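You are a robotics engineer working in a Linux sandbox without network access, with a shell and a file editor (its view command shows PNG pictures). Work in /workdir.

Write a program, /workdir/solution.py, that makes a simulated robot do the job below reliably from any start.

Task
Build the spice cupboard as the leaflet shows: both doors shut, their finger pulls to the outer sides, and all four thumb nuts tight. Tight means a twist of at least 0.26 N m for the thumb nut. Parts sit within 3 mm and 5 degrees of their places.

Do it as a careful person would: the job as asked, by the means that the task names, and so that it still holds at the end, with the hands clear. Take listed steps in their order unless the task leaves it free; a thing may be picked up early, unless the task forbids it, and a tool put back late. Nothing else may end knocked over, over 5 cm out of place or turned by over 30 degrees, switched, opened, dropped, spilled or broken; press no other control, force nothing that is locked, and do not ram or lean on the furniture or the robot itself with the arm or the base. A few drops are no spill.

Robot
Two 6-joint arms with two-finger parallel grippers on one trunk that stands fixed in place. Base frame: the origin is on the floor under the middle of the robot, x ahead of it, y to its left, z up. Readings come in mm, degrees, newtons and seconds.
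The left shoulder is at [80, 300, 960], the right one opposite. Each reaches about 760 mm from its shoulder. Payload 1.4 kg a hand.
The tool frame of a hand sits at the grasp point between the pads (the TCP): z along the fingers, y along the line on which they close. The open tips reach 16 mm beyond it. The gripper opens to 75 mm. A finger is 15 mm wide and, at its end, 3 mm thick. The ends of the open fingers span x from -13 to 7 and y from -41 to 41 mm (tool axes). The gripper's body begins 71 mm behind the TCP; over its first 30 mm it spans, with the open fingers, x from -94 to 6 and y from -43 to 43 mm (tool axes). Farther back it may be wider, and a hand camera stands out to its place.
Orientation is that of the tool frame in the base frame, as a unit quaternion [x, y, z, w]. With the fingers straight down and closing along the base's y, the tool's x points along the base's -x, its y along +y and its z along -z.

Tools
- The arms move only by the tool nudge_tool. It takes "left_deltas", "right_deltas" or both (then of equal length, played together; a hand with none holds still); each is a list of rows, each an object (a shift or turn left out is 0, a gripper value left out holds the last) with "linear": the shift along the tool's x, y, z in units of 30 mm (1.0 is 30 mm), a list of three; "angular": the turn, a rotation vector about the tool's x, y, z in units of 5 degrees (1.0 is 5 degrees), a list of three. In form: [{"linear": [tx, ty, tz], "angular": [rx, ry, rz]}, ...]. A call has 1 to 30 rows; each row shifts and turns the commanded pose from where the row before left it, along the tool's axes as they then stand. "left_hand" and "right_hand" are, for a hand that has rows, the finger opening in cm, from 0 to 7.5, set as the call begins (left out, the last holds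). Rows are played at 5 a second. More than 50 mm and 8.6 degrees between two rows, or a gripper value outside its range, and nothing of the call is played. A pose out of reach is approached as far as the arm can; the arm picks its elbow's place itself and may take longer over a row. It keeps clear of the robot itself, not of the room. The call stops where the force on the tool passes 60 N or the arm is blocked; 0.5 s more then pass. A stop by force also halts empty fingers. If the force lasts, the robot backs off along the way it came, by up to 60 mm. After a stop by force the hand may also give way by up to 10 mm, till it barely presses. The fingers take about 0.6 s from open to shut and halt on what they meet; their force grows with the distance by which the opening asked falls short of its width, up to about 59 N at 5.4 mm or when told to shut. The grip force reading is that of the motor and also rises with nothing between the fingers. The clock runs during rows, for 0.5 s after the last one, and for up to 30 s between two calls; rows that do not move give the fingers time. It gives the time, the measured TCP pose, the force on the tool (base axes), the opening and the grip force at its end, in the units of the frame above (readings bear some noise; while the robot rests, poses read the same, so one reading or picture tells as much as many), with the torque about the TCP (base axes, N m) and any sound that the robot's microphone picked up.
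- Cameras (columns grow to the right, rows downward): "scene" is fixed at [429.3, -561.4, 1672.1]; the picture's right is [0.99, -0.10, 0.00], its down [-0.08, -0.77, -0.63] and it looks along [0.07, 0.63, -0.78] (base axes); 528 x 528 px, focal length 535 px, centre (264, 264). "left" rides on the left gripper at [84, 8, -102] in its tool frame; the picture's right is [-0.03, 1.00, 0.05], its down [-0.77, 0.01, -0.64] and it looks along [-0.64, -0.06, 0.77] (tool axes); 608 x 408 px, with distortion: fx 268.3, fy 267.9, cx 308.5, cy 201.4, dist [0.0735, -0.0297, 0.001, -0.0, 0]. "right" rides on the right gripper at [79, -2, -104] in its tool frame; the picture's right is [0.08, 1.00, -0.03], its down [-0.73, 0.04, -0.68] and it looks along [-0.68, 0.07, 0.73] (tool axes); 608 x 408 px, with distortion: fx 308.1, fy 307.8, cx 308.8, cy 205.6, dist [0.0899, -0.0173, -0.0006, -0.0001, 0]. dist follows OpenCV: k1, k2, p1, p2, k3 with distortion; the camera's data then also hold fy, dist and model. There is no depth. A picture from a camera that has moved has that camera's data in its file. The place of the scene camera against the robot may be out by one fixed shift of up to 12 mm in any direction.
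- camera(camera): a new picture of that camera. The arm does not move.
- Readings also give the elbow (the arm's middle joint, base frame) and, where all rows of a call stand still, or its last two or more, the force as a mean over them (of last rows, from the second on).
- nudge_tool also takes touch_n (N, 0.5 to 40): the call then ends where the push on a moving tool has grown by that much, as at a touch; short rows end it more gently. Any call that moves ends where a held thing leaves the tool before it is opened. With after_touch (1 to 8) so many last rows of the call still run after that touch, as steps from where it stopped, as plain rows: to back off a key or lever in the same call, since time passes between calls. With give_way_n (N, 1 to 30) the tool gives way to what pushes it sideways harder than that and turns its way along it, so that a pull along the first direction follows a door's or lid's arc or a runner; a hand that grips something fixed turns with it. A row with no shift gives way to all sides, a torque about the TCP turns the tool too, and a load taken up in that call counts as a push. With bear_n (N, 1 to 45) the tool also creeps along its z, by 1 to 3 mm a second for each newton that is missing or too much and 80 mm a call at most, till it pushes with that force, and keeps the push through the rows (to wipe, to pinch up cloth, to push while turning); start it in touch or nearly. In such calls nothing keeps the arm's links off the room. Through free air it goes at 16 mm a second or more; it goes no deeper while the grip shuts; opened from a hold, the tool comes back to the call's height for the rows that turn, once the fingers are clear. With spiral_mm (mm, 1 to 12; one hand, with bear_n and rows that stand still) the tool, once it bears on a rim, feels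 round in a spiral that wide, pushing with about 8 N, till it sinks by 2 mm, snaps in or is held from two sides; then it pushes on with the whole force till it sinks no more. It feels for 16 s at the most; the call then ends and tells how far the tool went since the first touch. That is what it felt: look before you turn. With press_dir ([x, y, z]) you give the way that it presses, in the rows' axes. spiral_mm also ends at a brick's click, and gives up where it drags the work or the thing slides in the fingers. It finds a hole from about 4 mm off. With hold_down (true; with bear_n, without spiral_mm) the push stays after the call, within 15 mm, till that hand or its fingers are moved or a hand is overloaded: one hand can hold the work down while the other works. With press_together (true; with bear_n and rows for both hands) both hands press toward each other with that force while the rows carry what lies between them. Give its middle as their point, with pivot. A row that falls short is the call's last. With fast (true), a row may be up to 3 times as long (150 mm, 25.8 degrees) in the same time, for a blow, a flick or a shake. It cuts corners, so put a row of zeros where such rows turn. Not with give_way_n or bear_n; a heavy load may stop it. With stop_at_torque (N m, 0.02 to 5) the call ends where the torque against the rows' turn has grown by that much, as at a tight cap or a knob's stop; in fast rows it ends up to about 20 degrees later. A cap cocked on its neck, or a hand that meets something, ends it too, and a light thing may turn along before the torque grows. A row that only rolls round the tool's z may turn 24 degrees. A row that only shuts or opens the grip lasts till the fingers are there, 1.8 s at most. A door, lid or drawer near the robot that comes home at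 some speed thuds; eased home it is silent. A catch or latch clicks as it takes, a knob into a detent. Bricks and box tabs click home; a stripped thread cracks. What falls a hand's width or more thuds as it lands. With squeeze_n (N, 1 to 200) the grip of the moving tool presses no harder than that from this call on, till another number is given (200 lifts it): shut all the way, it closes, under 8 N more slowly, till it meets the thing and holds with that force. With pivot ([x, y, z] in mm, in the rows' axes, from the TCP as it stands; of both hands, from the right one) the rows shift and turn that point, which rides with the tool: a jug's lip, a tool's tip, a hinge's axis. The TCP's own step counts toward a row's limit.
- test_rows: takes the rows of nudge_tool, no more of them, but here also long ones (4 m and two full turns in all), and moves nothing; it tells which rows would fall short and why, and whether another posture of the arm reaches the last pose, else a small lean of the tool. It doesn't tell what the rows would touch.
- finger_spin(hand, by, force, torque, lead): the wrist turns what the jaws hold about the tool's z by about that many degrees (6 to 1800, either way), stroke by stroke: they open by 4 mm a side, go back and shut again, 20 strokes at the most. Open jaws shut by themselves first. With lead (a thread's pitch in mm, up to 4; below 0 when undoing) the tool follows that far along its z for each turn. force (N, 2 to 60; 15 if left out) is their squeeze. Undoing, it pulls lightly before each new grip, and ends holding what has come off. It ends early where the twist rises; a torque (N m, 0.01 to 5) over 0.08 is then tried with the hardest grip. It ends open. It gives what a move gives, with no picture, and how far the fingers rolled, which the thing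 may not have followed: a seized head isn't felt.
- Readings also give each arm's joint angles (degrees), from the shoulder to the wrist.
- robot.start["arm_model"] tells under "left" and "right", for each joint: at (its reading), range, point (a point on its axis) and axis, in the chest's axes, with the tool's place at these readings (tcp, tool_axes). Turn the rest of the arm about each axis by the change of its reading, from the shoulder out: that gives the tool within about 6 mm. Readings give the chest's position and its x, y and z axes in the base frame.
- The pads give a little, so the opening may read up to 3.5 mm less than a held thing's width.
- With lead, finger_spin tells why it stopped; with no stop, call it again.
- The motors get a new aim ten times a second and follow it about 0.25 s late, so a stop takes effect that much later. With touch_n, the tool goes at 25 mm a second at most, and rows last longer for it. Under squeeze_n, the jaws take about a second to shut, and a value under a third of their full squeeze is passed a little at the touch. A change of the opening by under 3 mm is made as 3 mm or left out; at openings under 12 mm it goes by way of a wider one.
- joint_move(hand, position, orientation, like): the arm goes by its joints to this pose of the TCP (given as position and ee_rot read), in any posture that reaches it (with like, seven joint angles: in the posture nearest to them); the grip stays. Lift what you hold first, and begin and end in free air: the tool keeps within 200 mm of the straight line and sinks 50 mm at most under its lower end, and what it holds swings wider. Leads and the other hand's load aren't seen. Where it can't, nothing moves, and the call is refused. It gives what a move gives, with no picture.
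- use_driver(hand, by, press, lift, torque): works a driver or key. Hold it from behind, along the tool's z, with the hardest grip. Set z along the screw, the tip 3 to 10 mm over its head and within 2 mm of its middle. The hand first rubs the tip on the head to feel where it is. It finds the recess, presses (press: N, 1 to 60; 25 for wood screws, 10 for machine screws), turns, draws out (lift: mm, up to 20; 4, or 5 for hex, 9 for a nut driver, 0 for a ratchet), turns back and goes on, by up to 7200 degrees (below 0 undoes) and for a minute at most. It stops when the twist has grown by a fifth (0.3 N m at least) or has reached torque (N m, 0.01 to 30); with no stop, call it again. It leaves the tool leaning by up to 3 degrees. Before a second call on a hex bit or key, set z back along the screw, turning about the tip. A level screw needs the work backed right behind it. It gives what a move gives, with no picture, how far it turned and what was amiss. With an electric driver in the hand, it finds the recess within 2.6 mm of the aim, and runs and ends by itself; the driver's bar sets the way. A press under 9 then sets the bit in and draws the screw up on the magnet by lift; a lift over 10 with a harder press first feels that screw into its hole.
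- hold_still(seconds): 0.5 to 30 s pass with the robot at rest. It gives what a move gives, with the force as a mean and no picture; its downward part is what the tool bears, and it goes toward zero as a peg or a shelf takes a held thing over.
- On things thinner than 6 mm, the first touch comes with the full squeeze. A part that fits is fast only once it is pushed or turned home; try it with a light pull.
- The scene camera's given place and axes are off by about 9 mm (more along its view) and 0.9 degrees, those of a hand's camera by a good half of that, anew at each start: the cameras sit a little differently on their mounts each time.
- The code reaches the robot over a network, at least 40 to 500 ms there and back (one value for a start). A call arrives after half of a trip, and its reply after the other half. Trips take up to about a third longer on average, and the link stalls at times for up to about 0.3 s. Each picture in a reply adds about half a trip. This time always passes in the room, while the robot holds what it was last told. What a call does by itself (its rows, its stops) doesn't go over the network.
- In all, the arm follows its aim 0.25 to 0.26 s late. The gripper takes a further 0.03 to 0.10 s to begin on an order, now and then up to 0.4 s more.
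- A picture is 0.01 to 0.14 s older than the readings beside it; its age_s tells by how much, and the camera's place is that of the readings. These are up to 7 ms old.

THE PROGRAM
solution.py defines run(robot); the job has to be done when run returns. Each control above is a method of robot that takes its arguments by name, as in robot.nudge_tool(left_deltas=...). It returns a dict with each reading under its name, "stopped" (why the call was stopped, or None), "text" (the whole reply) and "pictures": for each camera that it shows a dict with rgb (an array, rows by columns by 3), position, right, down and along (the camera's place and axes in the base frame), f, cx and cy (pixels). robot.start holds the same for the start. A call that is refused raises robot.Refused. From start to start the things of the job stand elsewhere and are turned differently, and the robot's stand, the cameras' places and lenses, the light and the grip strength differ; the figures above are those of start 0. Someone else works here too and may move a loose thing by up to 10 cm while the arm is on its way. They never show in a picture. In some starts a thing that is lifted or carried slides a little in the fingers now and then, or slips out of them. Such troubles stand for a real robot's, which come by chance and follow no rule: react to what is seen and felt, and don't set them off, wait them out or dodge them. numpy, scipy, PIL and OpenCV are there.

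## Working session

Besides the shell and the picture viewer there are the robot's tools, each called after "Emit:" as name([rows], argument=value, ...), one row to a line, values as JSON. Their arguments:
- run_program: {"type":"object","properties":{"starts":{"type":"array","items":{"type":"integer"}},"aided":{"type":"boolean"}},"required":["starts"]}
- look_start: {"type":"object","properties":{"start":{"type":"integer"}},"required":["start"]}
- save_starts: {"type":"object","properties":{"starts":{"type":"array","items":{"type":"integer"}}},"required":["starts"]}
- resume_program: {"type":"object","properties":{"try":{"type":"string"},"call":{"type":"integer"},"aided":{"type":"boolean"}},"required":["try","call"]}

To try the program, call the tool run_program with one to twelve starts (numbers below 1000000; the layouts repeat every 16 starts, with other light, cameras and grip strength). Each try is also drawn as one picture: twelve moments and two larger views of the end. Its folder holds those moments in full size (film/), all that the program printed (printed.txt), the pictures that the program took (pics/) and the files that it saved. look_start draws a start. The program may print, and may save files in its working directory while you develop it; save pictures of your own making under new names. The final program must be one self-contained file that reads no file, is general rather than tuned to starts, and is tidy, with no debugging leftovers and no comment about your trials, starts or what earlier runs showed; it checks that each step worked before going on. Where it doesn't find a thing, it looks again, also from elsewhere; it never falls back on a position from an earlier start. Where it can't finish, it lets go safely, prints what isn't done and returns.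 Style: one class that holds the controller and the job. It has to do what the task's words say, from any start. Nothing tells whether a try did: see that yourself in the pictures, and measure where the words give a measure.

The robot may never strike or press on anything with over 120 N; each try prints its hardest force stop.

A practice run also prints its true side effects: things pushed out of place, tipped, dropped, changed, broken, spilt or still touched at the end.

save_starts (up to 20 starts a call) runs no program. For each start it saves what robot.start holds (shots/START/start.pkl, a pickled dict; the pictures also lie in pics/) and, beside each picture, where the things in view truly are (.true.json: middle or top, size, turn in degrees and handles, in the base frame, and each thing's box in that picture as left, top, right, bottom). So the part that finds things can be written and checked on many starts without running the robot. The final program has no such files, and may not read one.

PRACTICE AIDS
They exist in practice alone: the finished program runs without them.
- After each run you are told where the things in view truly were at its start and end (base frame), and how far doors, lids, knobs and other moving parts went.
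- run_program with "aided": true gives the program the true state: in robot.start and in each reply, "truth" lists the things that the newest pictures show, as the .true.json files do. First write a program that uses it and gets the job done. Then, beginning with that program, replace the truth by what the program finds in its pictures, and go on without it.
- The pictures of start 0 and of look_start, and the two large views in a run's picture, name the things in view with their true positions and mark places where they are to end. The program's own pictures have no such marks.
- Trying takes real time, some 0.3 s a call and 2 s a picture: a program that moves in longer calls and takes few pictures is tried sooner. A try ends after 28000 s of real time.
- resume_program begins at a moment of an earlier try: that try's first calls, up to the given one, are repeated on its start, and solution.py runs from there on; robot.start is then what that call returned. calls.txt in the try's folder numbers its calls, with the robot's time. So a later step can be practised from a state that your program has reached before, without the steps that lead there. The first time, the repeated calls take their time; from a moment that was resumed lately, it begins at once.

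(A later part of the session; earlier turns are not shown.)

```bash
cd /workdir && cat src/25_find*
```

```text
    # ------------------------------------------------------------ finding

    def fixed(self, views):
        """Earlier views, each with its camera held where it was found to be."""
        return [Record(**{**vars(view), "pose": view.place}) for view in views]

    def level_map(self, views, grid, height, tolerance, colour=None):
        """For a level plane over the bench: how well the views agree on an edge (in each direction) or a colour."""
        bench = self.where("bench")
        points = carry(bench, np.dstack([*grid, np.full(grid[0].shape, height)]).reshape(-1, 3))
        points = points.reshape(grid[0].shape + (3,))
        angles = np.arange(DIRECTIONS) * np.pi / DIRECTIONS
        total = np.zeros((1 if colour else DIRECTIONS,) + grid[0].shape, np.float32)
        count = np.full(grid[0].shape, 0.7, np.float32)
        for view in views:
            pose = self.camera_frame(view)[0]
            coarse = points[2::4, 2::4]
            middle, seen = self.project(view, pose, coarse)
            seen[seen] = ~self.hidden(pose[:3, 3], coarse[seen], self.screens(view))
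            slopes = np.stack([self.project(view, pose, coarse + bench[:3, k])[0] - middle for k in (0, 1)], -2)
            bins = self.direction_bins(np.c_[np.cos(angles), np.sin(angles)] @ slopes)
            i, j = np.nonzero(seen.repeat(4, 0).repeat(4, 1))
            pixels, inside = self.project(view, pose, points[i, j])
            i, j, (u, v) = i[inside], j[inside], (pixels[inside] + 0.5).astype(int).T
            weight = np.minimum(1, np.abs(np.linalg.det(slopes)) * 5).astype(np.float32)[i // 4, j // 4]
            if colour:
                value = view.colours[colour][v, u]
            else:
                near = np.maximum(0, 1 - view.distance * np.float32(0.1 / tolerance))
                chance = np.array([cv2.blur(n[::4, ::4], (9, 9)) for n in near])
                k = bins[i // 4, j // 4].T
                value = near[k, v, u] - 0.7 * chance[k, v // 4, u // 4]
            total[:, i, j] += value * weight
            count[i, j] += weight
        return total / count

    def guesses(self, kind, views, rest, area, yaws, tolerance=3.0):
        """Likely poses of a part that rests so on the bench, by its level edges and its colour; the best first."""
        form = SHAPES[kind]
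        size = self.scale ** form.scaled
        points, along = carry(rest, form.edges[:, :3] * size), form.edges[:, 3:6] @ rest[:3, :3].T
        solids = form.solids * (1, 1, 1, size) @ inverse(rest) + (0, 0, 0, 0.25)
        upper = (np.abs(along[:, 2]) < 0.2) & (np.bincount(form.labels, np.abs(along[:, 2]))[form.labels] < 3)
        for eye in corners(lambda a, b: np.array([700 * a, 700 * b, 2000])):
            upper &= ~self.hidden(eye, points, solids)
        reach = np.cumsum(form.edges[:, 6] * upper)
        n = int(np.clip(reach[-1] / 6, 24, 100))
        chosen = np.searchsorted(reach, (np.arange(n) + 0.5) / n * reach[-1])
        pieces = [(points[k], np.arctan2(along[k, 1], along[k, 0]), None) for k in chosen]
        if form.colour:
            name, end = form.colour
            spots = np.linspace(end, np.multiply(end, (1, -1, 1)), 10)
            pieces += [(point, 0, name) for point in carry(rest, spots * size)]
        pad = 2 + int(np.linalg.norm(points[:, :2], axis=1).max() / CELL)
        inner = (np.diff(area, axis=0)[0] / CELL).astype(int)
        grid = (np.indices((inner + 2 * pad + 4) // 4 * 4) - pad) * CELL + area[0][:, None, None]
        maps, found = {}, []
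        for yaw in yaws:
            score = np.zeros(inner, np.float32)
            for point, angle, colour in pieces:
                key = round(point[2] / 5), colour
                if key not in maps:
                    maps[key] = self.level_map(views, grid, point[2], tolerance, colour)
                i, j = np.round(turn(2, yaw)[:2, :2] @ point[:2] / CELL).astype(int) + pad
                layer = maps[key][round((angle + yaw) * DIRECTIONS / np.pi) % len(maps[key])]
                score += layer[i:i + inner[0], j:j + inner[1]]
            peaks = (score == cv2.dilate(score, np.ones((7, 7)))) & (score > max(0.07 * n, 0.5 * score.max()))
            found += [(score[i, j] / n, *(area[0] + CELL * np.array([i, j])), yaw) for i, j in np.argwhere(peaks)]
        return [(score, shift(x, y, 0) @ turn(2, yaw) @ rest) for score, x, y, yaw in sorted(found, reverse=True)[:400]]

    def erase(self, views, bodies):
        """Takes the edges that these bodies account for out of the views."""
        for view in views:
            shown = self.visible(view, bodies)
            if shown:
                e = self.outline(view, shown)
                view.distance = view.distance.copy()
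                for middle, span, k in zip(e.pixels, e.span, self.direction_bins(e.span)):
                    ends = np.round([middle - span, middle + span]).astype(int).tolist()
                    for layer in range(k - 2, k + 3):
                        cv2.line(view.distance[layer % DIRECTIONS], *ends, 60, 4)

    def overlaps(self, body, pose):
        """Whether the body would lie inside another one."""
        out = body.shape.edges[:, :3] - body.shape.middle
        points = carry(self.where("bench") @ pose, (body.shape.middle + out - 4 * unit(out)) * self.size_of(body))
        others = [self.solids(other) for other in self.bodies + self.racks if other is not body]
        return bool(others) and (depth_in(np.concatenate(others), points) > 1.0).mean() > 0.03

    def locate(self, body, views, guesses, spreads, tries=5):
        """Fits the body from each of the best distinct guesses; gives the fits, the best first."""
        fold = SYMMETRY.get(body.kind, 1) % 24
        tried, fits = [], []
        for score, guess in guesses:
            if any(np.linalg.norm(guess[:3, 3] - T[:3, 3]) < 0.15 * body.shape.radius + 5
                   and np.cos(fold * (heading(guess @ inverse(T)))) > 0.8 for T in tried) or self.overlaps(body, guess):
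                continue
            tried.append(guess)
            self.attach(body, "bench", guess, spreads)
            fit = self.match(views, [body])
            fit.merit, fit.guess = fit.quality * fit.extent / (fit.extent + 40) + 0.3 * score, guess
            fits += [fit] if fit.extent else []
            if len(tried) == tries:
                break
        return sorted(fits, key=lambda f: -f.merit)

    def take_in(self, kind, views, guesses, spreads, tries=4):
        """Adds a thing to what is known, if the views, each by itself, bear out one of the guesses."""
        body = self.new_body(kind, np.eye(4), spreads)
        self.bodies.append(body)
        best = Record(merit=FOUND, pose=None)
        for fit in self.locate(body, views, guesses, spreads, tries)[:2]:
            self.attach(body, "bench", fit.guess @ motion(fit.x[body.index]), np.minimum(spreads, (1.2, 1.2, 1.2, 0.5, 0.5, 0.4)))
            single = [self.match([e.view], [body]) for e in sorted(fit.outlines, key=lambda e: -e.length.sum())[:6]]
            merit = sum(f.quality * f.extent for f in single) / (100 + sum(f.extent for f in single))
            self.note(kind, fit.merit, merit, body.pose)
            best = max(best, Record(merit=(merit + fit.merit) / 2, pose=body.pose), key=lambda f: f.merit)
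        if best.pose is None:
            self.bodies.remove(body)
            self.x, self.P = self.x[:-6], self.P[:-6, :-6]
            return None
        self.attach(body, "bench", best.pose, np.multiply(spreads, 0.5))
        return body

    def area(self, x, y):
        """The bounds on the bench of a region that is given from the base."""
        tips = carry(inverse(self.where("bench")) @ self.where(self.base), box_corners(box(x, y, 0)))
        return np.array([tips.min(0), tips.max(0)])[:, :2]

    def discover(self, kind, views, area=None):
        """Looks for one more thing of this kind in these views."""
        views = self.fixed(views)
        self.erase(views, self.bodies + self.racks)
        name = "full " + kind if kind in SLOTS else kind
        rests, spreads = RESTING.get(kind, RESTING["flat"])
        if area is None:
            rests, area = rests[:1], self.area(*REGIONS.get(kind, WHOLE_BENCH))
        yaws = np.arange(0, 2 * np.pi / (2 if kind == "post" else SYMMETRY.get(kind, 1)), 6 / SHAPES[kind].radius)
        guesses = [(score, T) for rest in rests for score, T in self.guesses(name, views, self.sized(rest), area, yaws, 1 + spreads[0])
                   if np.hypot(T[0, 3] - 60, abs(T[1, 3]) - 300) < 810]
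        body = self.take_in(name, views, sorted(guesses, key=lambda g: -g[0]), spreads)
        if body and kind in SLOTS:
            self.racks.append(self.bodies.pop())
            body.kind, body.shape = kind, SHAPES[kind]
            parts = [self.new_body(part, self.sized(T), RACK_PLAY[part], body) for part, T in SLOTS[kind]]
            self.bodies += parts
            for part in parts:
                self.accept(self.match(views, [part]))
        return body

    def find_leaflet(self):
        foot = inverse(self.where("bench")) @ self.where(self.base) @ shift(0, 0, -BASE_TOP)
        guesses = [(0.3, foot @ shift(x, y, 0) @ turn(1, 30 * DEG)) for x in (118, 162) for y in (-70, -25, 25, 70)]
        if self.take_in("leaflet", self.fixed(self.views), guesses, (14, 18, 1, 0.3, 0.5, 3), len(guesses)):
            self.racks.append(self.bodies.pop())
        else:
            self.unseen.append(block(box((-10, 100), 290, (0, 284)), self.where("bench") @ guesses[0][1] @ shift(0, 70, 0)))

    # ------------------------------------------------------------ looking

    def accept(self, fit):
        good = fit.quality > 0.45 + 8 / (fit.extent + 10)
        if good:
            self.x, self.P = fit.x, fit.P
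        return good

    def follow(self, views, part):
        """Fits one part to the views, doubting its pose only as far as they call for.

        Tells whether they bear the part out; None if too little of it shows.
        """
        before, fits = self.P, []
        for spreads, price in DOUBTS["held" if self.in_hand(part) else "placed" if part.placed else "loose"]:
            self.P = before.copy()
            self.doubt(part, spreads)
            fits.append(self.match(views, [part]))
            fits[-1].support -= price
            if fits[-1].quality > 0.85:
                break
        self.P, best = before, max(fits, key=lambda fit: fit.support)
        self.note_ladder(fits)
        return True if self.accept(best) else False if best.extent > 100 else None

    def register(self, view, focus=None):
        """Fits the parts at rest to a view, and then follows the part in focus."""
        arm = self.arms.get(view.camera)
        if arm and arm.opening > 2 and not arm.load:
            self.accept(self.match([view], arm.fingers))
        others = [body for body in self.bodies if body is not focus and not self.in_hand(body)]
        if others:
            self.accept(self.match([view], others))
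        seen = focus and self.follow([view], focus)
        view.place = inverse(self.where("bench")) @ self.camera_frame(view)[0]
        return seen

    def look(self, camera, focus=None):
        picture = self.robot.camera(camera=camera)["pictures"][camera]
        if camera in SIDE:
            arm = self.arms[camera]
            arm.q = self.sharpened(camera, arm.q, self.given_pose(picture) @ inverse(arm.camera), 6.0)
        self.lenses[camera] = self.prepare(camera, picture)
        self.views = self.views[1 - self.memory:] + [self.lenses[camera]]
        return self.register(self.views[-1], focus)

    def recalibrate(self):
        """Goes through all views again, starting from what is known by now."""
        now = self.postures()
        self.P[:] = 0
        self.P[:len(self.first_doubt), :len(self.first_doubt)] = self.first_doubt / 2
        for body in self.bodies:
            self.doubt(body, (3, 3, 0.3, 0.1, 0.1, 1) if body is self.base else (2, 2, 0.7, 0.5, 0.5, 1))
        for view in self.views:
            for hand, posture in view.arms.items():
                self.set_posture(hand, *posture)
                self.loosen(self.arms[hand].wobble, WOBBLE, keep=0.0)
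            self.register(view)
        for hand, posture in now.items():
            self.set_posture(hand, *posture)

    def viewpoints(self, hand, target, distance, slopes):
        """Clear postures in which the hand's camera has the target beside its fingers, and where it then is."""
        toward = np.arctan2(*(target - shoulder(hand))[1::-1])
        swing, slope, roll, far = self.rng.uniform((-1.5, slopes[0] * DEG, -1, 0.85), (1.5, slopes[1] * DEG, 1, 1.4), (2500, 4)).T
        sight = shift(*target) @ turn(2, toward + swing) @ turn(1, -slope) @ turn(2, roll) @ shift(0, 0, far * distance)
        q, room = self.reach(hand, sight @ turn(1, 24 * DEG) @ FINGERS_DOWN @ shift(*-self.lens_pose(hand)[:3, 3]))
        keep = np.flatnonzero(room > 3 * DEG)[:250]
        keep = keep[self.clearance(hand, q[keep], AJAR, self.obstacles() + self.other_arm(hand)) > 20]
        return q[keep], sight[keep, :3, 3]

    def look_over(self, hand, target, distance=370.0, focus=None):
        """Looks down on a spot from a side from which it has not been seen lately."""
        for slopes in ((10, 45), (45, 65)):
            q, eyes = self.viewpoints(hand, target, distance * (1 + slopes[0] / 200), slopes)
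            if len(q):
                earlier = carry(self.where("bench"), [view.place[:3, 3] for view in self.views])
                novelty = np.linalg.norm(eyes[:, None] - earlier, axis=2).min(1).clip(0, 0.35 * distance)
                costs = 0.15 * effort(q, self.joints(hand)) + 0.3 * np.linalg.norm(eyes - target, axis=1) - novelty
                return self.look_from(hand, q, costs, focus)
        return False

    def look_from(self, hand, postures, costs, focus):
        """Looks from the cheapest of these postures that the arm can get to."""
        there = any(self.travel(hand, q, AJAR, False) for q in postures[np.argsort(costs)[:3]])
        return self.look(hand, focus) if there else None

    def offset_terms(self, part, points):
        """How the unknowns move these points of a part against the base."""
        (T, J), base = self.frame(part), self.frame(self.base)[1]
        return np.concatenate([np.diag([1, 1, 0.5]) @ twists(shift(*-p))[:3] @ (J - base) for p in carry(T, points)])

    def watch(self, hand, part, points):
        """Brings a hand's camera to where it tells most about these points of a part, and looks."""
        terms, now = self.offset_terms(part, points), self.postures()[hand]
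        spots = carry(self.where(part), points)
        postures = np.concatenate([self.viewpoints(hand, spot, distance, (20, 95))[0][:12]
                                   for spot, distance in ((spots.mean(0), 230), (spots[0], 210), (spots[-1], 210), (spots.mean(0), 330))])

        def doubt_left(q):
            self.set_posture(hand, q - self.joint_error(hand, q), AJAR, now[2])
            view = Record(**{**vars(self.lenses[hand]), "arms": self.postures()})
            shown = self.visible(view, [part] + [body for body in self.bodies if body.placed and body is not part])
            if not shown:
                return np.inf
            e = self.outline(view, shown)
            H = (e.normal[:, None] @ e.A)[:, 0]
            return np.sqrt(np.trace(terms @ self.narrowed(H, 2 * e.share)[1] @ terms.T) / len(points))

        self.loosen(self.arms[hand].wobble, WOBBLE, keep=0.0)
        costs = [doubt_left(q) * (2000 + effort(q, now[0]) + effort(q, UPRIGHT)) for q in postures]
        self.set_posture(hand, *now)
        return self.look_from(hand, postures, costs, part)

    def unsure(self, part, points):
        terms = self.offset_terms(part, points)
        return np.sqrt(np.diag(terms @ self.P @ terms.T).max())

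    def size_up(self, hand, part, points, within):
        """Watches the other hand's load from as many sides as it takes to know these points of it."""
        for _ in range(4):
            seen = self.watch(hand, part, points)
            if seen is False:
                self.doubt(part, SLIP)
            elif seen and self.unsure(part, points) < within:
                break
            within *= 1.3
        return seen

    def park(self, hand, insist=True):
        tool = shift(215, 400 * SIDE[hand], 1030) @ turn(2, 30 * DEG * SIDE[hand]) @ turn(1, -15 * DEG) @ FINGERS_DOWN
        goal = backward(hand, tool)
        if effort(goal, self.joints(hand)) > 30 and not self.arms[hand].load:
            self.travel(hand, goal, insist=insist)

    def find_base(self):
        """Finds the base with its rods while the arms' errors are still unknown."""
        self.base = self.new_body("base", np.eye(4), np.zeros(6))
        self.base.placed = True
        for y, swing, hand in [(y, swing, hand) for y, swing in ((200, -12), (120, -30), (330, 10)) for hand in SIDE]:
            tool = shift(340, y * SIDE[hand], 1020) @ turn(2, swing * DEG * SIDE[hand]) @ turn(1, -10 * DEG) @ FINGERS_DOWN
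            self.travel(hand, self.reach(hand, tool)[0], AJAR)
            self.look(hand)
            views = self.views[-1:]
            eye = (inverse(self.where("bench")) @ self.camera_frame(views[0])[0])[:3, 3]
            guesses = [g for z in np.linspace(-50, 50, 5) + BASE_TOP for g in self.guesses(
                "base", views, shift(0, 0, z), np.array([[380, -200], [750, 400]]), np.arange(-36, 37, 4) * DEG, 6)[:30]]
            for _, T in guesses:
                T[:3, 3] = eye + (T[:3, 3] - eye) * (BASE_TOP - eye[2]) / (T[2, 3] - eye[2])
            self.bodies = [self.base]
            fits = self.locate(self.base, views, sorted(guesses, key=lambda g: -g[0]), (25, 25, 0.3, 0.1, 0.1, 4))
            if fits and fits[0].merit > 0.66 and self.accept(fits[0]):
                self.base.pose = fits[0].guess
                return hand
            self.bodies = []
            self.park(hand)
        raise RuntimeError("the base was not found")

    def survey(self):
        """Finds everything, and measures the arms' errors against the base."""
        self.unseen = [block(box((200, 1500), 1500, (0, 945)), np.eye(4)), block(box((680, 1500), 1500, (0, 1000)), np.eye(4))]
        for hand in SIDE:
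            self.look(hand)
            self.park(hand)
        first = self.find_base()
        for hand in (first, OTHER[first]):
            for x, y in SURVEY_SPOTS[hand]:
                self.look_over(hand, carry(self.where(self.base), [(x, y, 0)])[0])
            self.park(hand)
        self.look("scene")
        self.unseen = [block(box(700, (-1500, -570), (-30, 110)), self.where(self.base))]
        self.recalibrate()
        self.recalibrate()
        missing = [kind for kind in (*SLOTS, "shelf") if not self.discover(kind, self.views)]
        self.recalibrate()
        self.recalibrate()
        self.find_leaflet()
        missing = [kind for kind in missing + ["top", "rail", "track"] if not self.discover(kind, self.views)]
        for _ in range(4):
            self.discover("nut", self.views)
        for kind in missing:
            self.search_for(kind)
        self.memory = 8

    def search_for(self, kind, near=None):
        """Looks for a thing from new places: first around a spot, then all over the bench."""
        spots = carry(self.where(self.base), [(x, y, 0) for x, y in sorted(SEARCH_SPOTS, key=lambda p: -p[1] * LIES.get(kind, 0))])
        for spot in spots if near is None else np.r_[[near], spots]:
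            hand = "left" if spot[1] > 0 else "right"
            self.park(OTHER[hand])
            for _ in range(3):
                self.look_over(hand, np.r_[spot[:2], self.bench], 300.0)
            body = self.discover(kind, self.views[-3:], spot[:2] + np.array([[-210], [210]]))
            if body:
                return body
        raise RuntimeError(f"no {kind} was found")

    def refind(self, part):
        """Finds a part again that is not where it was."""
        spot = self.middle(part)
        hand = "left" if spot[1] > 0 else "right"
        self.park(OTHER[hand])
        if part.parent not in self.racks or not all(self.look_over(hand, spot, 260.0, part) for _ in range(2)):
            self.bodies.remove(part)
            self.search_for(part.kind, spot)
```

```bash
cd /workdir && cat src/00_head.py src/05_shapes.py src/07_holds.py
```

```text
"""Builds the spice cupboard with two soft arms.

All parts are tracked by matching the edges of their models to the pictures. One Kalman filter
holds their poses together with the errors of both arms and of all cameras. A planner picks hand and
grasp and, where needed, passes a part from hand to hand. While one hand fits a part, the camera of
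the other one watches. Lengths are in mm, angles in rad.
"""
import itertools
from types import SimpleNamespace as Record

import cv2
import numpy as np
from scipy.optimize import least_squares
from scipy.spatial import ConvexHull
from scipy.spatial.transform import Rotation

DEG = np.pi / 180
UP = np.array([0.0, 0.0, 1.0])
SIDE = {"left": 1.0, "right": -1.0}
OTHER = {"left": "right", "right": "left"}


# ---------------------------------------------------------------- rigid motions

def turn(axis, angle):
    angle = np.asarray(angle, float)
    T = np.tile(np.eye(4), angle.shape + (1, 1))
    i, j = (axis + 1) % 3, (axis + 2) % 3
    T[..., i, i] = T[..., j, j] = np.cos(angle)
    T[..., j, i] = np.sin(angle)
    T[..., i, j] = -T[..., j, i]
    return T


def shift(x, y, z):
    x, y, z = np.broadcast_arrays(x, y, z)
    T = np.tile(np.eye(4), x.shape + (1, 1))
    T[..., 0, 3], T[..., 1, 3], T[..., 2, 3] = x, y, z
    return T


def inverse(T):
    out = np.array(T)
    out[..., :3, :3] = np.swapaxes(T[..., :3, :3], -1, -2)
    out[..., :3, 3:] = -out[..., :3, :3] @ T[..., :3, 3:]
    return out


def carry(T, points):
    """The points (n, 3) moved by one or many poses."""
    return np.asarray(points) @ np.swapaxes(T[..., :3, :3], -1, -2) + T[..., None, :3, 3]


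def motion(six):
    """A pose from a shift and a rotation vector."""
    T = shift(*six[:3])
    T[:3, :3] = cv2.Rodrigues(np.array(six[3:], float))[0]
    return T


def six_of(T):
    return np.r_[T[:3, 3], Rotation.from_matrix(T[:3, :3]).as_rotvec()]


def twists(T):
    """Columns: the world twists of small shifts along and turns about a frame's axes."""
    R = T[:3, :3]
    x, y, z = T[:3, 3]
    out = np.zeros((6, 6))
    out[:3, :3] = out[3:, 3:] = R
    out[:3, 3:] = np.array([[0, -z, y], [z, 0, -x], [-y, x, 0]]) @ R
    return out


def unit(v):
    return v / (np.linalg.norm(v, axis=-1, keepdims=True) + 1e-12)


def heading(T):
    return np.arctan2(T[1, 0] - T[0, 1], T[0, 0] + T[1, 1])


# ---------------------------------------------------------------- the arm

UPPER_ARM, FOREARM, ELBOW_BEND, WRIST, HAND, CRANK = 264.0, 252.24, 13.76 * DEG, 74.0, 166.3, 44.0
JOINT_LOW = np.array([-100, -65, 29, -84, -76, -114]) * DEG
JOINT_HIGH = np.array([100, 110, 160, 85, 76, 114]) * DEG
JOINT_SPARE = np.array([5, 5, 9, 4, 8, 5]) * DEG
SHAKE = np.outer(np.linspace(1, 0, 12) * (-1) ** np.arange(12), [0.35, 0.5, -0.5, 0.4, 0.4, 0.4]) * DEG
LEVERS = np.array([500, 450, 350, 260, 200, 130])
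UPRIGHT = np.array([0, 0, 80, 70, 0, 0]) * DEG
FINGERS_DOWN = np.diag([-1.0, 1.0, -1.0, 1.0])
JOINT_AXES = (2, 1, 1, 1, 0, 2)
# How far the joints lie from their readings. The trim moves the tool as a shifted and turned shoulder would.
WOBBLE = np.array([0.05, 0.04, 0.04, 0.08, 0.08, 0.08]) * DEG
OFFSET = np.array([2, 0.5, 0.4, 2.5, 2.5, 2.5]) * DEG
SAG = np.array([0, 0.52, 0.2, 0.47, 0.53, 0]) * DEG
PLAY = np.array([0.1, 0, 0, 0.06, 0.08, 0.05]) * DEG
TRIM, TRIM_LIMIT = np.array([12, 5, 4, 0.3 * DEG, 1.2 * DEG, 2.2 * DEG]), 8 * DEG


def shoulder(hand):
    return np.array([60.0, 300.0 * SIDE[hand], 960.0])


def links(hand, q):
    """The frames of the six joints and of the tool."""
    offsets = (shoulder(hand), (20, 0, 0), (0, 0, UPPER_ARM), (0, 0, FOREARM), (0, 0, -WRIST), (0, 0, 0))
    zeros = (0, 0, -ELBOW_BEND, ELBOW_BEND - np.pi, 0, 0)
    frames = [np.eye(4)]
    for j in range(6):
        frames.append(frames[-1] @ shift(*offsets[j]) @ turn(JOINT_AXES[j], q[..., j] + zeros[j]))
    return np.array(frames[1:] + [frames[-1] @ shift(-CRANK, 0, -HAND) @ FINGERS_DOWN])


def forward(hand, q):
    return links(hand, np.asarray(q))[-1]


def backward(hand, T):
    """Joint angles for tool poses. Beyond reach the elbow comes out below its range."""
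    z, x = T[..., :3, 2], T[..., :3, 0]
    w = T[..., :3, 3] - HAND * z - CRANK * x - shoulder(hand)
    swing = np.arctan2(w[..., 1], w[..., 0])
    c, s = np.cos(swing), np.sin(swing)
    aside = np.arcsin(np.clip(c * z[..., 1] - s * z[..., 0], -1, 1))
    pitch = np.arctan2(c * z[..., 0] + s * z[..., 1], -z[..., 2])
    out = np.hypot(w[..., 0], w[..., 1]) - 20 - WRIST * np.sin(pitch)
    up = w[..., 2] + WRIST * np.cos(pitch)
    cosine = (out ** 2 + up ** 2 - UPPER_ARM ** 2 - FOREARM ** 2) / (2 * UPPER_ARM * FOREARM)
    elbow = np.arccos(np.clip(cosine, -1, 1))
    lift = np.arctan2(out, up) - np.arctan2(FOREARM * np.sin(elbow), UPPER_ARM + FOREARM * np.cos(elbow))
    wrist = (turn(2, swing) @ turn(1, -pitch) @ turn(0, aside))[..., :3, :3]
    roll = np.arctan2(-(wrist[..., 1] * x).sum(-1), -(wrist[..., 0] * x).sum(-1))
    elbow = elbow + ELBOW_BEND
    return np.stack([swing, lift, elbow, np.pi - pitch - lift - elbow, aside, roll], -1)


def effort(a, b):
    """About how far the arm moves between two postures."""
    return np.linalg.norm(np.subtract(a, b) * LEVERS, axis=-1)


def joint_room(q):
    return np.minimum(q - JOINT_LOW, JOINT_HIGH - q).min(-1)


def joint_twists(frames):
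    axes = np.stack([T[..., :3, a] for T, a in zip(frames, JOINT_AXES)], -1)
    return np.concatenate([np.cross(np.stack(frames[:6, ..., :3, 3], -1), axes, axis=-2), axes], -2)


# ---------------------------------------------------------------- shapes

PLANES = 8


def box(x, y, z):
    """A box from three ranges; a single number stands for a range about zero."""
    return np.array([sorted(r) if np.ndim(r) else (-r, r) for r in (x, y, z)], float).T


def box_planes(b):
    """A convex solid is a set of planes (normal, offset); inside, all of them give less than 0."""
    planes = np.c_[np.r_[-np.eye(3), np.eye(3)], np.r_[b[0], -b[1]]]
    return np.resize(planes, (PLANES, 4))


def box_corners(b):
    return np.array(list(itertools.product(*b.T)))


def block(b, pose):
    return box_planes(b) @ inverse(pose), carry(pose, box_corners(b))


def beads(b, radius, spacing):
    """Balls (middle, radius) that line a box from inside."""
    inset = np.minimum(radius, (b[1] - b[0]) / 2)
    low, high = b[0] + inset, b[1] - inset
    points = np.array(list(itertools.product(*map(np.linspace, low, high, 1 + np.ceil((high - low) / spacing).astype(int)))))
    points = points[((points == low) | (points == high)).any(1)]
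    return np.c_[points, np.full(len(points), radius)]


def hull_planes(points):
    return np.resize(np.unique(ConvexHull(points).equations.round(5), axis=0), (PLANES, 4))


def depth_in(solids, points):
    """How deep each point lies in any of the solids; outside, about minus its distance."""
    heights = solids[..., :3].astype(np.float32) @ points.T.astype(np.float32) + solids[..., 3:].astype(np.float32)
    return -heights.max(1).min(0)


def line(a, b, radius=0.0, step=6.0):
    """An edge as rows of middle, direction, half length and, for a cylinder's side, its radius."""
    a, b = np.array(a, float), np.array(b, float)
    length = np.linalg.norm(b - a)
    n = int(np.clip(round(length / step), 1, 8 + length / 20))
    middles = a + np.outer((np.arange(n) + 0.5) / n, b - a)
    return np.c_[middles, np.tile(np.r_[unit(b - a), length / n / 2, radius], (n, 1))]


def ring(centre, radius, axis=2):
    n = 8 if radius < 6 else 16
    T = shift(*centre) @ turn(axis, np.arange(n) * 2 * np.pi / n)
    out, along = T[:, :3, (axis + 1) % 3], T[:, :3, (axis + 2) % 3]
    return np.c_[T[:, :3, 3] + radius * out, along, np.full(n, radius * 2 / n), np.zeros(n)]


def box_edges(b):
    for axis in range(3):
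        for i, j in itertools.product((0, 1), repeat=2):
            ends = b.copy()
            ends[:, (axis + 1) % 3], ends[:, (axis + 2) % 3] = b[i, (axis + 1) % 3], b[j, (axis + 2) % 3]
            yield axis, line(*ends)


def creases(boxes):
    """The edges of a union of boxes."""
    boxes = np.array(boxes)
    for b in boxes:
        for axis, edge in box_edges(b):
            around = np.roll([[0, 1, 1], [0, 1, -1], [0, -1, -1], [0, -1, 1]], axis, 1)
            probes = (edge[:, None, :3] + 0.05 * around)[:, :, None]
            filled = ((probes > boxes[:, 0]) & (probes < boxes[:, 1])).all(-1).any(-1)
            if (filled.sum(1) % 2).any():
                yield edge[filled.sum(1) % 2 == 1]


def model(edges, solids, bulk, scaled=1.0, **more):
    """Edges for matching, solids that hide things, and coarser boxes to keep clear of."""
    bounds = np.array([np.min(bulk, (0, 1)), np.max(bulk, (0, 1))])
    return Record(edges=np.concatenate(edges), labels=np.repeat(np.arange(len(edges)), [len(e) for e in edges]),
                  solids=np.array(solids), bulk=np.array(bulk), bounds=bounds, middle=bounds.mean(0),
                  radius=np.linalg.norm(bounds[1] - bounds[0]) / 2, scaled=scaled, **more)


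def shape(boxes=(), cylinders=(), rings=(), bulk=None, colour=None, scaled=1.0):
    edges = list(creases(boxes)) + [ring(*r) for r in rings]
    solids = [box_planes(b) for b in boxes]
    for x, y, low, high, r in cylinders:
        edges += [line((x, y, low), (x, y, high), side * r) for side in (1, -1)] + [ring((x, y, high), r)]
        for angle in np.arange(4 if r > 6 else 1) * np.pi / 4:
            slab = box(0.92 * r, (0.38 if r > 6 else 0.92) * r, (low, high))
            solids.append(box_planes(slab) @ inverse(shift(x, y, 0) @ turn(2, angle)))
    return model(edges, solids, bulk or boxes, scaled, colour=colour)


def both(make):
    return [make(1), make(-1)]


def corners(make):
    return [make(a, b) for a in (1, -1) for b in (1, -1)]


# Each part is drawn as it sits in the cupboard (x to the back, y to the left), with its origin
# underneath. All sizes are scaled by one factor, which is measured.
ROD_X, ROD_Y, ROD_TOP = 50.0, 120.0, 161.5
BASE_TOP, SEAT, POST, PLANK, BOARD, SHEET, NUT, DOOR = 26.0, 3.5, 137.6, 62.0, 10.0, 3.0, 12.0, 130.35
RACK_FLOOR, RACK_TOP = 6.0, 22.0
SHAPES = {
    "base": shape(
        [box(68, 138, (-16, -SEAT)), box(68, 107.5, (-SEAT, 0))]
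        + both(lambda b: box(68, (132.5 * b, 138 * b), (-SEAT, 0)))
        + both(lambda b: box(37.5, (107.5 * b, 132.5 * b), (-SEAT, 0)))
        + corners(lambda a, b: box((62.5 * a, 68 * a), (107.5 * b, 132.5 * b), (-SEAT, 0))),
        corners(lambda a, b: (ROD_X * a, ROD_Y * b, -SEAT, ROD_TOP, 2.6)),
        bulk=[box(68, 138, (-BASE_TOP, 0)), box(86, 156, (-BASE_TOP, -6))]
        + corners(lambda a, b: box(3, 3, (0, ROD_TOP)) + (ROD_X * a, ROD_Y * b, 0))),
    "post": shape([box(7, 7, (0, POST))] + corners(lambda a, b: box((5.7 * a, 12 * a), (5.7 * b, 12 * b), (0, POST))),
                  rings=[((0, 0, POST), 3.5), ((0, 0, 0), 3.5)], bulk=[box(12, 12, (0, POST))]),
    "long plank": shape([box(5, 112.5, (0, PLANK))]),
    "short plank": shape([box(5, 42.5, (0, PLANK))]),
    "track": shape([box(5.1, 112.5, (0, SHEET)), box(0.6, 107.5, (SHEET, 11))]
                   + both(lambda a: box((5.8 * a, 8.3 * a), 107.5, (0, 12))), bulk=[box(8.3, 107.5, (0, 12))]),
    "shelf": shape([box(37.5, 125.3, (0, BOARD)), box((37.5, 55), 107.7, (0, BOARD)),
                    box((-37.5, -32.5), 100, (BOARD, 25.7))], colour=("blue", (-35, 90, 23))),
    "door": shape([box(2, 58.75, (0, DOOR))], rings=corners(lambda a, b: ((2 * a, 36, 65), 10.55 + 1.85 * b, 0)),
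                  colour=("pink", (0, 50, DOOR - 5))),
    "top": shape([box(68.4, 138.4, (0, BOARD)), box((-66.5, -61.6), 80, (BOARD, 25.8))],
                 rings=corners(lambda a, b: ((ROD_X * a, ROD_Y * b, BOARD), 3.5)), colour=("blue", (-64, 70, 23))),
    "rail": shape([box(13.5, 134.4, (0, SHEET)), box((10.5, 13.5), 80.4, (SHEET, 28))],
                  rings=both(lambda b: ((-1.5, ROD_Y * b, SHEET), 3.5))),
    "nut": shape(cylinders=[(0, 0, 0, NUT, 12.5)], rings=[((0, 0, NUT), 3), ((0, 0, 0), 12.5)],
                 bulk=[box(12, 12, (0, NUT))], colour=("dark", (6, 7, NUT))),
    "leaflet": shape([box((0, 1), 188, (0, 274))], bulk=[box((-4, 30), 198, (0, 284))], scaled=0.0),
    "plank rack": shape([box(35, 125, (0, RACK_TOP))]),
    "long rack": shape([box(42, 80, (0, RACK_TOP))]),
    "post rack": shape([box(60, 117.5, (0, RACK_TOP))]),
}
# What the slots of each rack are cut for, and how it stands there.
SLOTS = {
    "plank rack": [("short plank", shift(0, y, RACK_FLOOR) @ turn(2, np.pi / 2)) for y in (-105, -63, -21, 21)]
    + [("door", shift(0, y, RACK_FLOOR) @ turn(2, np.pi / 2) @ turn(1, 2.8 * DEG)) for y in (63, 105)],
    "long rack": [("long plank", shift(x, 0, RACK_FLOOR)) for x in (-22, 22)],
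    "post rack": [("post", shift(32.3, y, RACK_FLOOR)) for y in (-87, -29, 29, 87)],
}
# How many turns about the upright leave a thing the same.
SYMMETRY = {"post": 4, "long plank": 2, "short plank": 2, "track": 2, "long rack": 2, "nut": 24}


def filled_rack(kind):
    """One model of a rack with all that stands in it."""
    edges, solids = [SHAPES[kind].edges], [SHAPES[kind].solids]
    for part, T in SLOTS[kind]:
        form = SHAPES[part]
        moved = np.c_[carry(T, form.edges[:, :3]), form.edges[:, 3:6] @ T[:3, :3].T, form.edges[:, 6:]]
        edges += [moved[form.labels == label] for label in np.unique(form.labels)]
        solids.append(form.solids @ inverse(T))
    return model(edges, np.concatenate(solids), SHAPES[kind].bulk, colour=None)


SHAPES.update({"full " + kind: filled_rack(kind) for kind in SLOTS})

# The gripper in the tool frame. A finger is drawn with its pad at y = 0 and its back toward +y.
FINGER = np.array([(7, 0, 16), (-8, 0, 16), (7, 3, 16), (-8, 3, 16),
                   (7, 0, -62), (-80, 0, -62), (7, 28, -62), (-80, 28, -62)], float)
FINGER_PLANES = hull_planes(FINGER)
FINGER_EDGES = np.array([[(6, 3.15, 13), (6, 7.4, -11)], [(6, 10.15, -18), (6, 20.2, -42)], [(6, 0.6, 15), (6, 2, 15)]])
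for side_name, side in SIDE.items():
    SHAPES[side_name + " finger"] = model([line(*ends, step=4.0) for ends in FINGER_EDGES * (1, side, 1)],
                                          [], [box(6, 3, 16)], scaled=0.0)


def finger_beads():
    """Points on a finger, each with the distance that it is to keep from things."""
    rows = []
    for z in (16, 11, 5, -2, -10, -18, -26, -34, -42, -50, -58, -66):
        back = np.interp(-z, (-16, -8, 28, 42, 50, 60), (-8, -13, -44, -62, -85, -94))
        thick = np.interp(-z, (-16, 11, 18, 50, 60), (2.8, 7.4, 10.2, 23.5, 27))
        for x in np.linspace(6.5, back, 2 + int(-back / (9 if z > -30 else 13))):
            rows += [(x, 0, z, 1.2), (x, thick, z, 1.2 + (16 - z) / 40)]
        if thick > 12:
            rows += [(x, thick / 2, z, 3) for x in (6.5, back)]
    return np.array(rows)


FINGER_BEADS = finger_beads()
PALM = box((-95, 8), 44, (-98, -70))
CAMERA_BOX = box(21, 21, (-32, 2))
HAND_BOXES = [PALM, box((-76, -12), 32, (-200, -98)), box((-12, 80), 12, (-134, -114))]
ARM_BOXES = [(1, box(38, 38, (-40, 300))), (2, box((-75, 30), 38, (-30, 280))), (3, box((-30, 85), 35, (-105, 30)))]
CAMERA_BEADS = beads(CAMERA_BOX, 5, 14) + (0, 0, 0, 4)
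HAND_BEADS = np.concatenate([beads(b, r, s) for b, r, s in zip(HAND_BOXES + [box((-95, 8), 6, (-69, -57))],
                                                                (6, 16, 10, 6), (16, 30, 16, 12))]) + (0, 0, 0, 3)
ARM_BEADS = [(j, beads(b, 20, 45) + (0, 0, 0, 6)) for j, b in ARM_BOXES[1:]]
TRUNK = ([box((-200, 170), 435, (840, 897)), box((-200, 100), 150, (0, 860)), box(55, 55, (860, 1400))]
         + both(lambda b: box((10, 115), (250 * b, 350 * b), (890, 1000))))
BENCH_GUESS = 730.0
DIRECTIONS = 12
CELL = 2.5
FOUND = 0.58
AJAR = 6.0
WHOLE_BENCH = (-300, 340), 620
REGIONS = {"nut": ((-280, 50), (-520, -120))}
SIDEWAYS = turn(1, np.pi / 2)
# How loose things rest on the bench, the usual way first, and how exact a first guess is (mm and degrees).
RESTING = {"flat": ([np.eye(4)], (2, 4, 0.7, 0.3, 0.3, 1.5)), "top": (shift(0, 0, (18, 6)), (5, 5, 6, 3, 3, 3)),
           "nut": (shift(0, 0, (RACK_TOP, 0)), (1.5, 1.5, 0.7, 0.3, 0.3, 0)),
           **{kind: ([shift(0, 0, SHAPES[kind].bounds[1, 0]) @ SIDEWAYS], (1.5, 3, 3, 2, 0.5, 0.5))
              for kind in ("post", "long plank", "short plank", "door")}}
SURVEY_SPOTS = {"left": [(0, 0), (0, 0), (0, 60), (-150, 60), (-130, 330), (-50, 450), (110, 430), (110, 270)],
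                "right": [(0, 0), (0, 0), (0, -60), (-150, -30), (-110, -300), (60, -370), (60, -250)]}
SEARCH_SPOTS = [(-170, 0), (60, 330), (-130, -330), (-150, 330), (110, -350), (230, 330), (0, 0)]
LIES = {"track": 1, "rail": 1, "plank rack": 1, "long rack": 1, "top": -1, "nut": -1, "post rack": -1}
RACK_PLAY = {"post": (0.7, 0.7, 0.4, 0.5, 0.5, 2), "door": (0.7, 3, 0.4, 0.2, 2, 1),
             "short plank": (0.7, 4, 0.4, 0.2, 0.7, 0.7), "long plank": (0.7, 4, 0.4, 0.2, 0.7, 0.7)}


# ---------------------------------------------------------------- how parts are held and where they go

def spread(limit, step):
    return np.arange(-limit, limit + 1, step)


def hold(edge, depth, width, offsets=(0,), tilts=spread(60, 10), sides=(0, np.pi), past=0.0, leans=(0, 0), cost=0.0, fits=True):
    """Pinches along x over an edge that runs along y, at several offsets along it and tilts in its plane.

    Where the part lies loose, the fingers may lean across the edge; it turns as they shut.
    """
    pinch = np.array([[0, 1, 0, 0], [1, 0, 0, 0], [0, 0, -1, 8.5 - past], [0, 0, 0, 1.0]])
    return [dict(foot=edge @ shift(0, offset, -depth), depth=depth, width=width, leans=leans, fits=fits,
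                 rest=shift(0, 0, 7.5 * (np.cos(tilt) + abs(np.sin(tilt)))) @ turn(2, side) @ turn(0, tilt) @ pinch,
                 cost=cost + (offset / 80) ** 2 + 0.5 * tilt ** 2)
            for side in sides for offset in offsets for tilt in np.multiply(tilts, DEG)]


def plank_holds(half, depths, offsets):
    over = [hold(shift(0, 0, PLANK), depth, 10, offsets, sides=(0,), cost=k) for k, depth in enumerate(depths)]
    return (sum(over, []) + hold(shift(0, half, 31) @ turn(0, -np.pi / 2), 20, 10, (0,), FEW_TILTS, fits=False, cost=half / 60)
            + hold(shift(5, 0, 31) @ SIDEWAYS, 8.5, PLANK, offsets[2:-2], spread(45, 15), cost=0.7))


def board_holds(back, half):
    edges = both(lambda b: shift(0, half * b, 5) @ turn(2, b * np.pi / 2)) + [shift(back, y, 5) for y in (-60, 0, 60)]
    return sum((hold(edge @ SIDEWAYS, 28, BOARD, tilts=FEW_TILTS, leans=(-36, 36), fits=False, cost=1.0) for edge in edges), [])


FEW_TILTS = spread(60, 20)
HOLDS = {
    "post": sum((hold(shift(0, 0, POST), depth, 24, (0,), np.r_[-90:-20:10, 30:100:10], (0,), past=8.5) for depth in (26, 50, 80)), [])
    + hold(shift(0, 0, POST), 100, 24, (0,), (-90, 90), (0,), fits=False, cost=1.0),
    "long plank": plank_holds(112.5, (24,), spread(90, 30)),
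    "short plank": plank_holds(42.5, (16, 10), spread(36, 12)),
    "track": hold(shift(0, 0, 12), 9.5, 16.6, spread(90, 30), sides=(0,), leans=(-12, 12))
    + hold(shift(0, 0, 12), 9.5, 16.6, spread(90, 45), spread(20, 10), (0,), leans=(-24, 24), fits=False, cost=0.5)
    + hold(shift(7.05, 0, 12), 9.5, 2.5, spread(60, 30), spread(20, 10), leans=(42, 54), fits=False),
    "shelf": hold(shift(-35, 0, 26), 13, 5, spread(81, 27), leans=(-18, 18)) + board_holds(55, 125),
    "door": hold(shift(0, 0, DOOR), 22, 4, spread(45, 15))
    + sum(both(lambda b: hold(shift(0, 58.75 * b, 65) @ turn(0, -b * np.pi / 2), 22, 4, (-35, 35), FEW_TILTS, fits=False)), []),
    "top": hold(shift(-64, 0, 26), 13, 5, spread(66, 22), leans=(-42, 42)) + board_holds(68, 138),
    "rail": hold(shift(12, 0, 28), 21, SHEET, spread(66, 22), leans=(-48, 48))
    + hold(shift(12, 0, 28), 15, SHEET, spread(66, 33), FEW_TILTS, leans=(-48, 48), cost=1.0)
    + hold(shift(-13.5, 0, 1.5) @ inverse(SIDEWAYS), 18, SHEET, spread(90, 45), FEW_TILTS, fits=False, cost=0.5),
    "nut": hold(shift(0, 0, NUT), 9.5, 25, tilts=spread(80, 10), sides=(0,))
    + hold(shift(12.5, 0, NUT / 2) @ SIDEWAYS, 10, NUT, tilts=spread(30, 30), fits=False, cost=1.0),
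}
POST_TOP = POST - SEAT
# A nut starts this far over its seat and sinks 1 mm a turn. The twist to be read (N m) allows for the joints' friction.
THREAD, TIGHT, TIGHT_ENOUGH = 6.0, 0.52, 0.44


def fitting(entry, points, slide=0.0, lean=0, lean_cost=10.0):
    """The height at which a part engages, the points that do, how far it may slide home and how far lean."""
    return Record(entry=entry, points=np.array(points, float), slide=slide, lean=lean, lean_cost=lean_cost)


FITS = {
    "post": fitting(ROD_TOP, [(0, 0, 0)], 70),
    "long plank": fitting(POST_TOP, both(lambda b: (0, 112 * b, 0)), POST_TOP, 6, 25),
    "short plank": fitting(POST_TOP, both(lambda b: (0, 42 * b, 0)), POST_TOP, 6, 25),
    "track": fitting(POST_TOP, both(lambda b: (0, 112 * b, 0)), 15, 30, 6),
    "shelf": fitting(POST_TOP, both(lambda b: (0, 120 * b, 0)), 0, 12, 25),
    "door": fitting(12, both(lambda b: (0, 58 * b, 0))),
    "top": fitting(ROD_TOP, corners(lambda a, b: (ROD_X * a, ROD_Y * b, 0)), 20, 6, 35),
    "rail": fitting(ROD_TOP, both(lambda b: (-1.5, ROD_Y * b, 0)), 10, 24, 16),
    "nut": fitting(ROD_TOP, [(0, 0, 0)]),
}


def walls(z):
    return [("long plank", shift(ROD_X, 0, z))] + both(lambda b: ("short plank", shift(0, -ROD_Y * b, z) @ turn(2, np.pi / 2)))


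STEPS = (corners(lambda a, b: ("post", shift(ROD_X * a, ROD_Y * b, -SEAT)))
         + walls(0) + [("track", shift(-ROD_X, 0, 0)), ("shelf", shift(0, 0, PLANK))] + walls(PLANK + BOARD)
         + both(lambda b: ("door", shift(3.2 * b - ROD_X, -54 * b, SHEET) @ turn(2, np.pi * (b > 0))))
         + [("top", shift(0, 0, POST_TOP)), ("rail", shift(ROD_X + 1.5, 0, POST_TOP + BOARD))]
         + corners(lambda a, b: ("nut", shift(ROD_X * a, ROD_Y * b, POST_TOP + BOARD + SHEET * (a > 0) + THREAD))))
SLIP = (5, 0.5, 5, 0.5, 12, 0.5)
# How far a part may have moved unnoticed (mm and degrees), and how much better a picture must then fit.
DOUBTS = {"held": [((0, 0, 0, 0, 0, 0), 0), ((0.8, 0.5, 0.8, 0.5, 1, 0.5), 1.5), ((4, 0.5, 4, 0.5, 4, 0.5), 4), ((9, 1.5, 9, 1.5, 8, 1.5), 7)],
          "placed": [((0, 0, 0, 0, 0, 0), 0), ((0.7, 0.7, 3, 1, 1, 4), 3), ((2, 2, 15, 3, 3, 8), 8)],
          "loose": [((0, 0, 0, 0, 0, 0), 0), ((4, 4, 2, 2, 2, 3), 3)]}
PASS_COST = 2.0
DOOR_AJAR = 10.0
SEAT_LIMITS = np.array([2.8, 2.3, 2.0])
```

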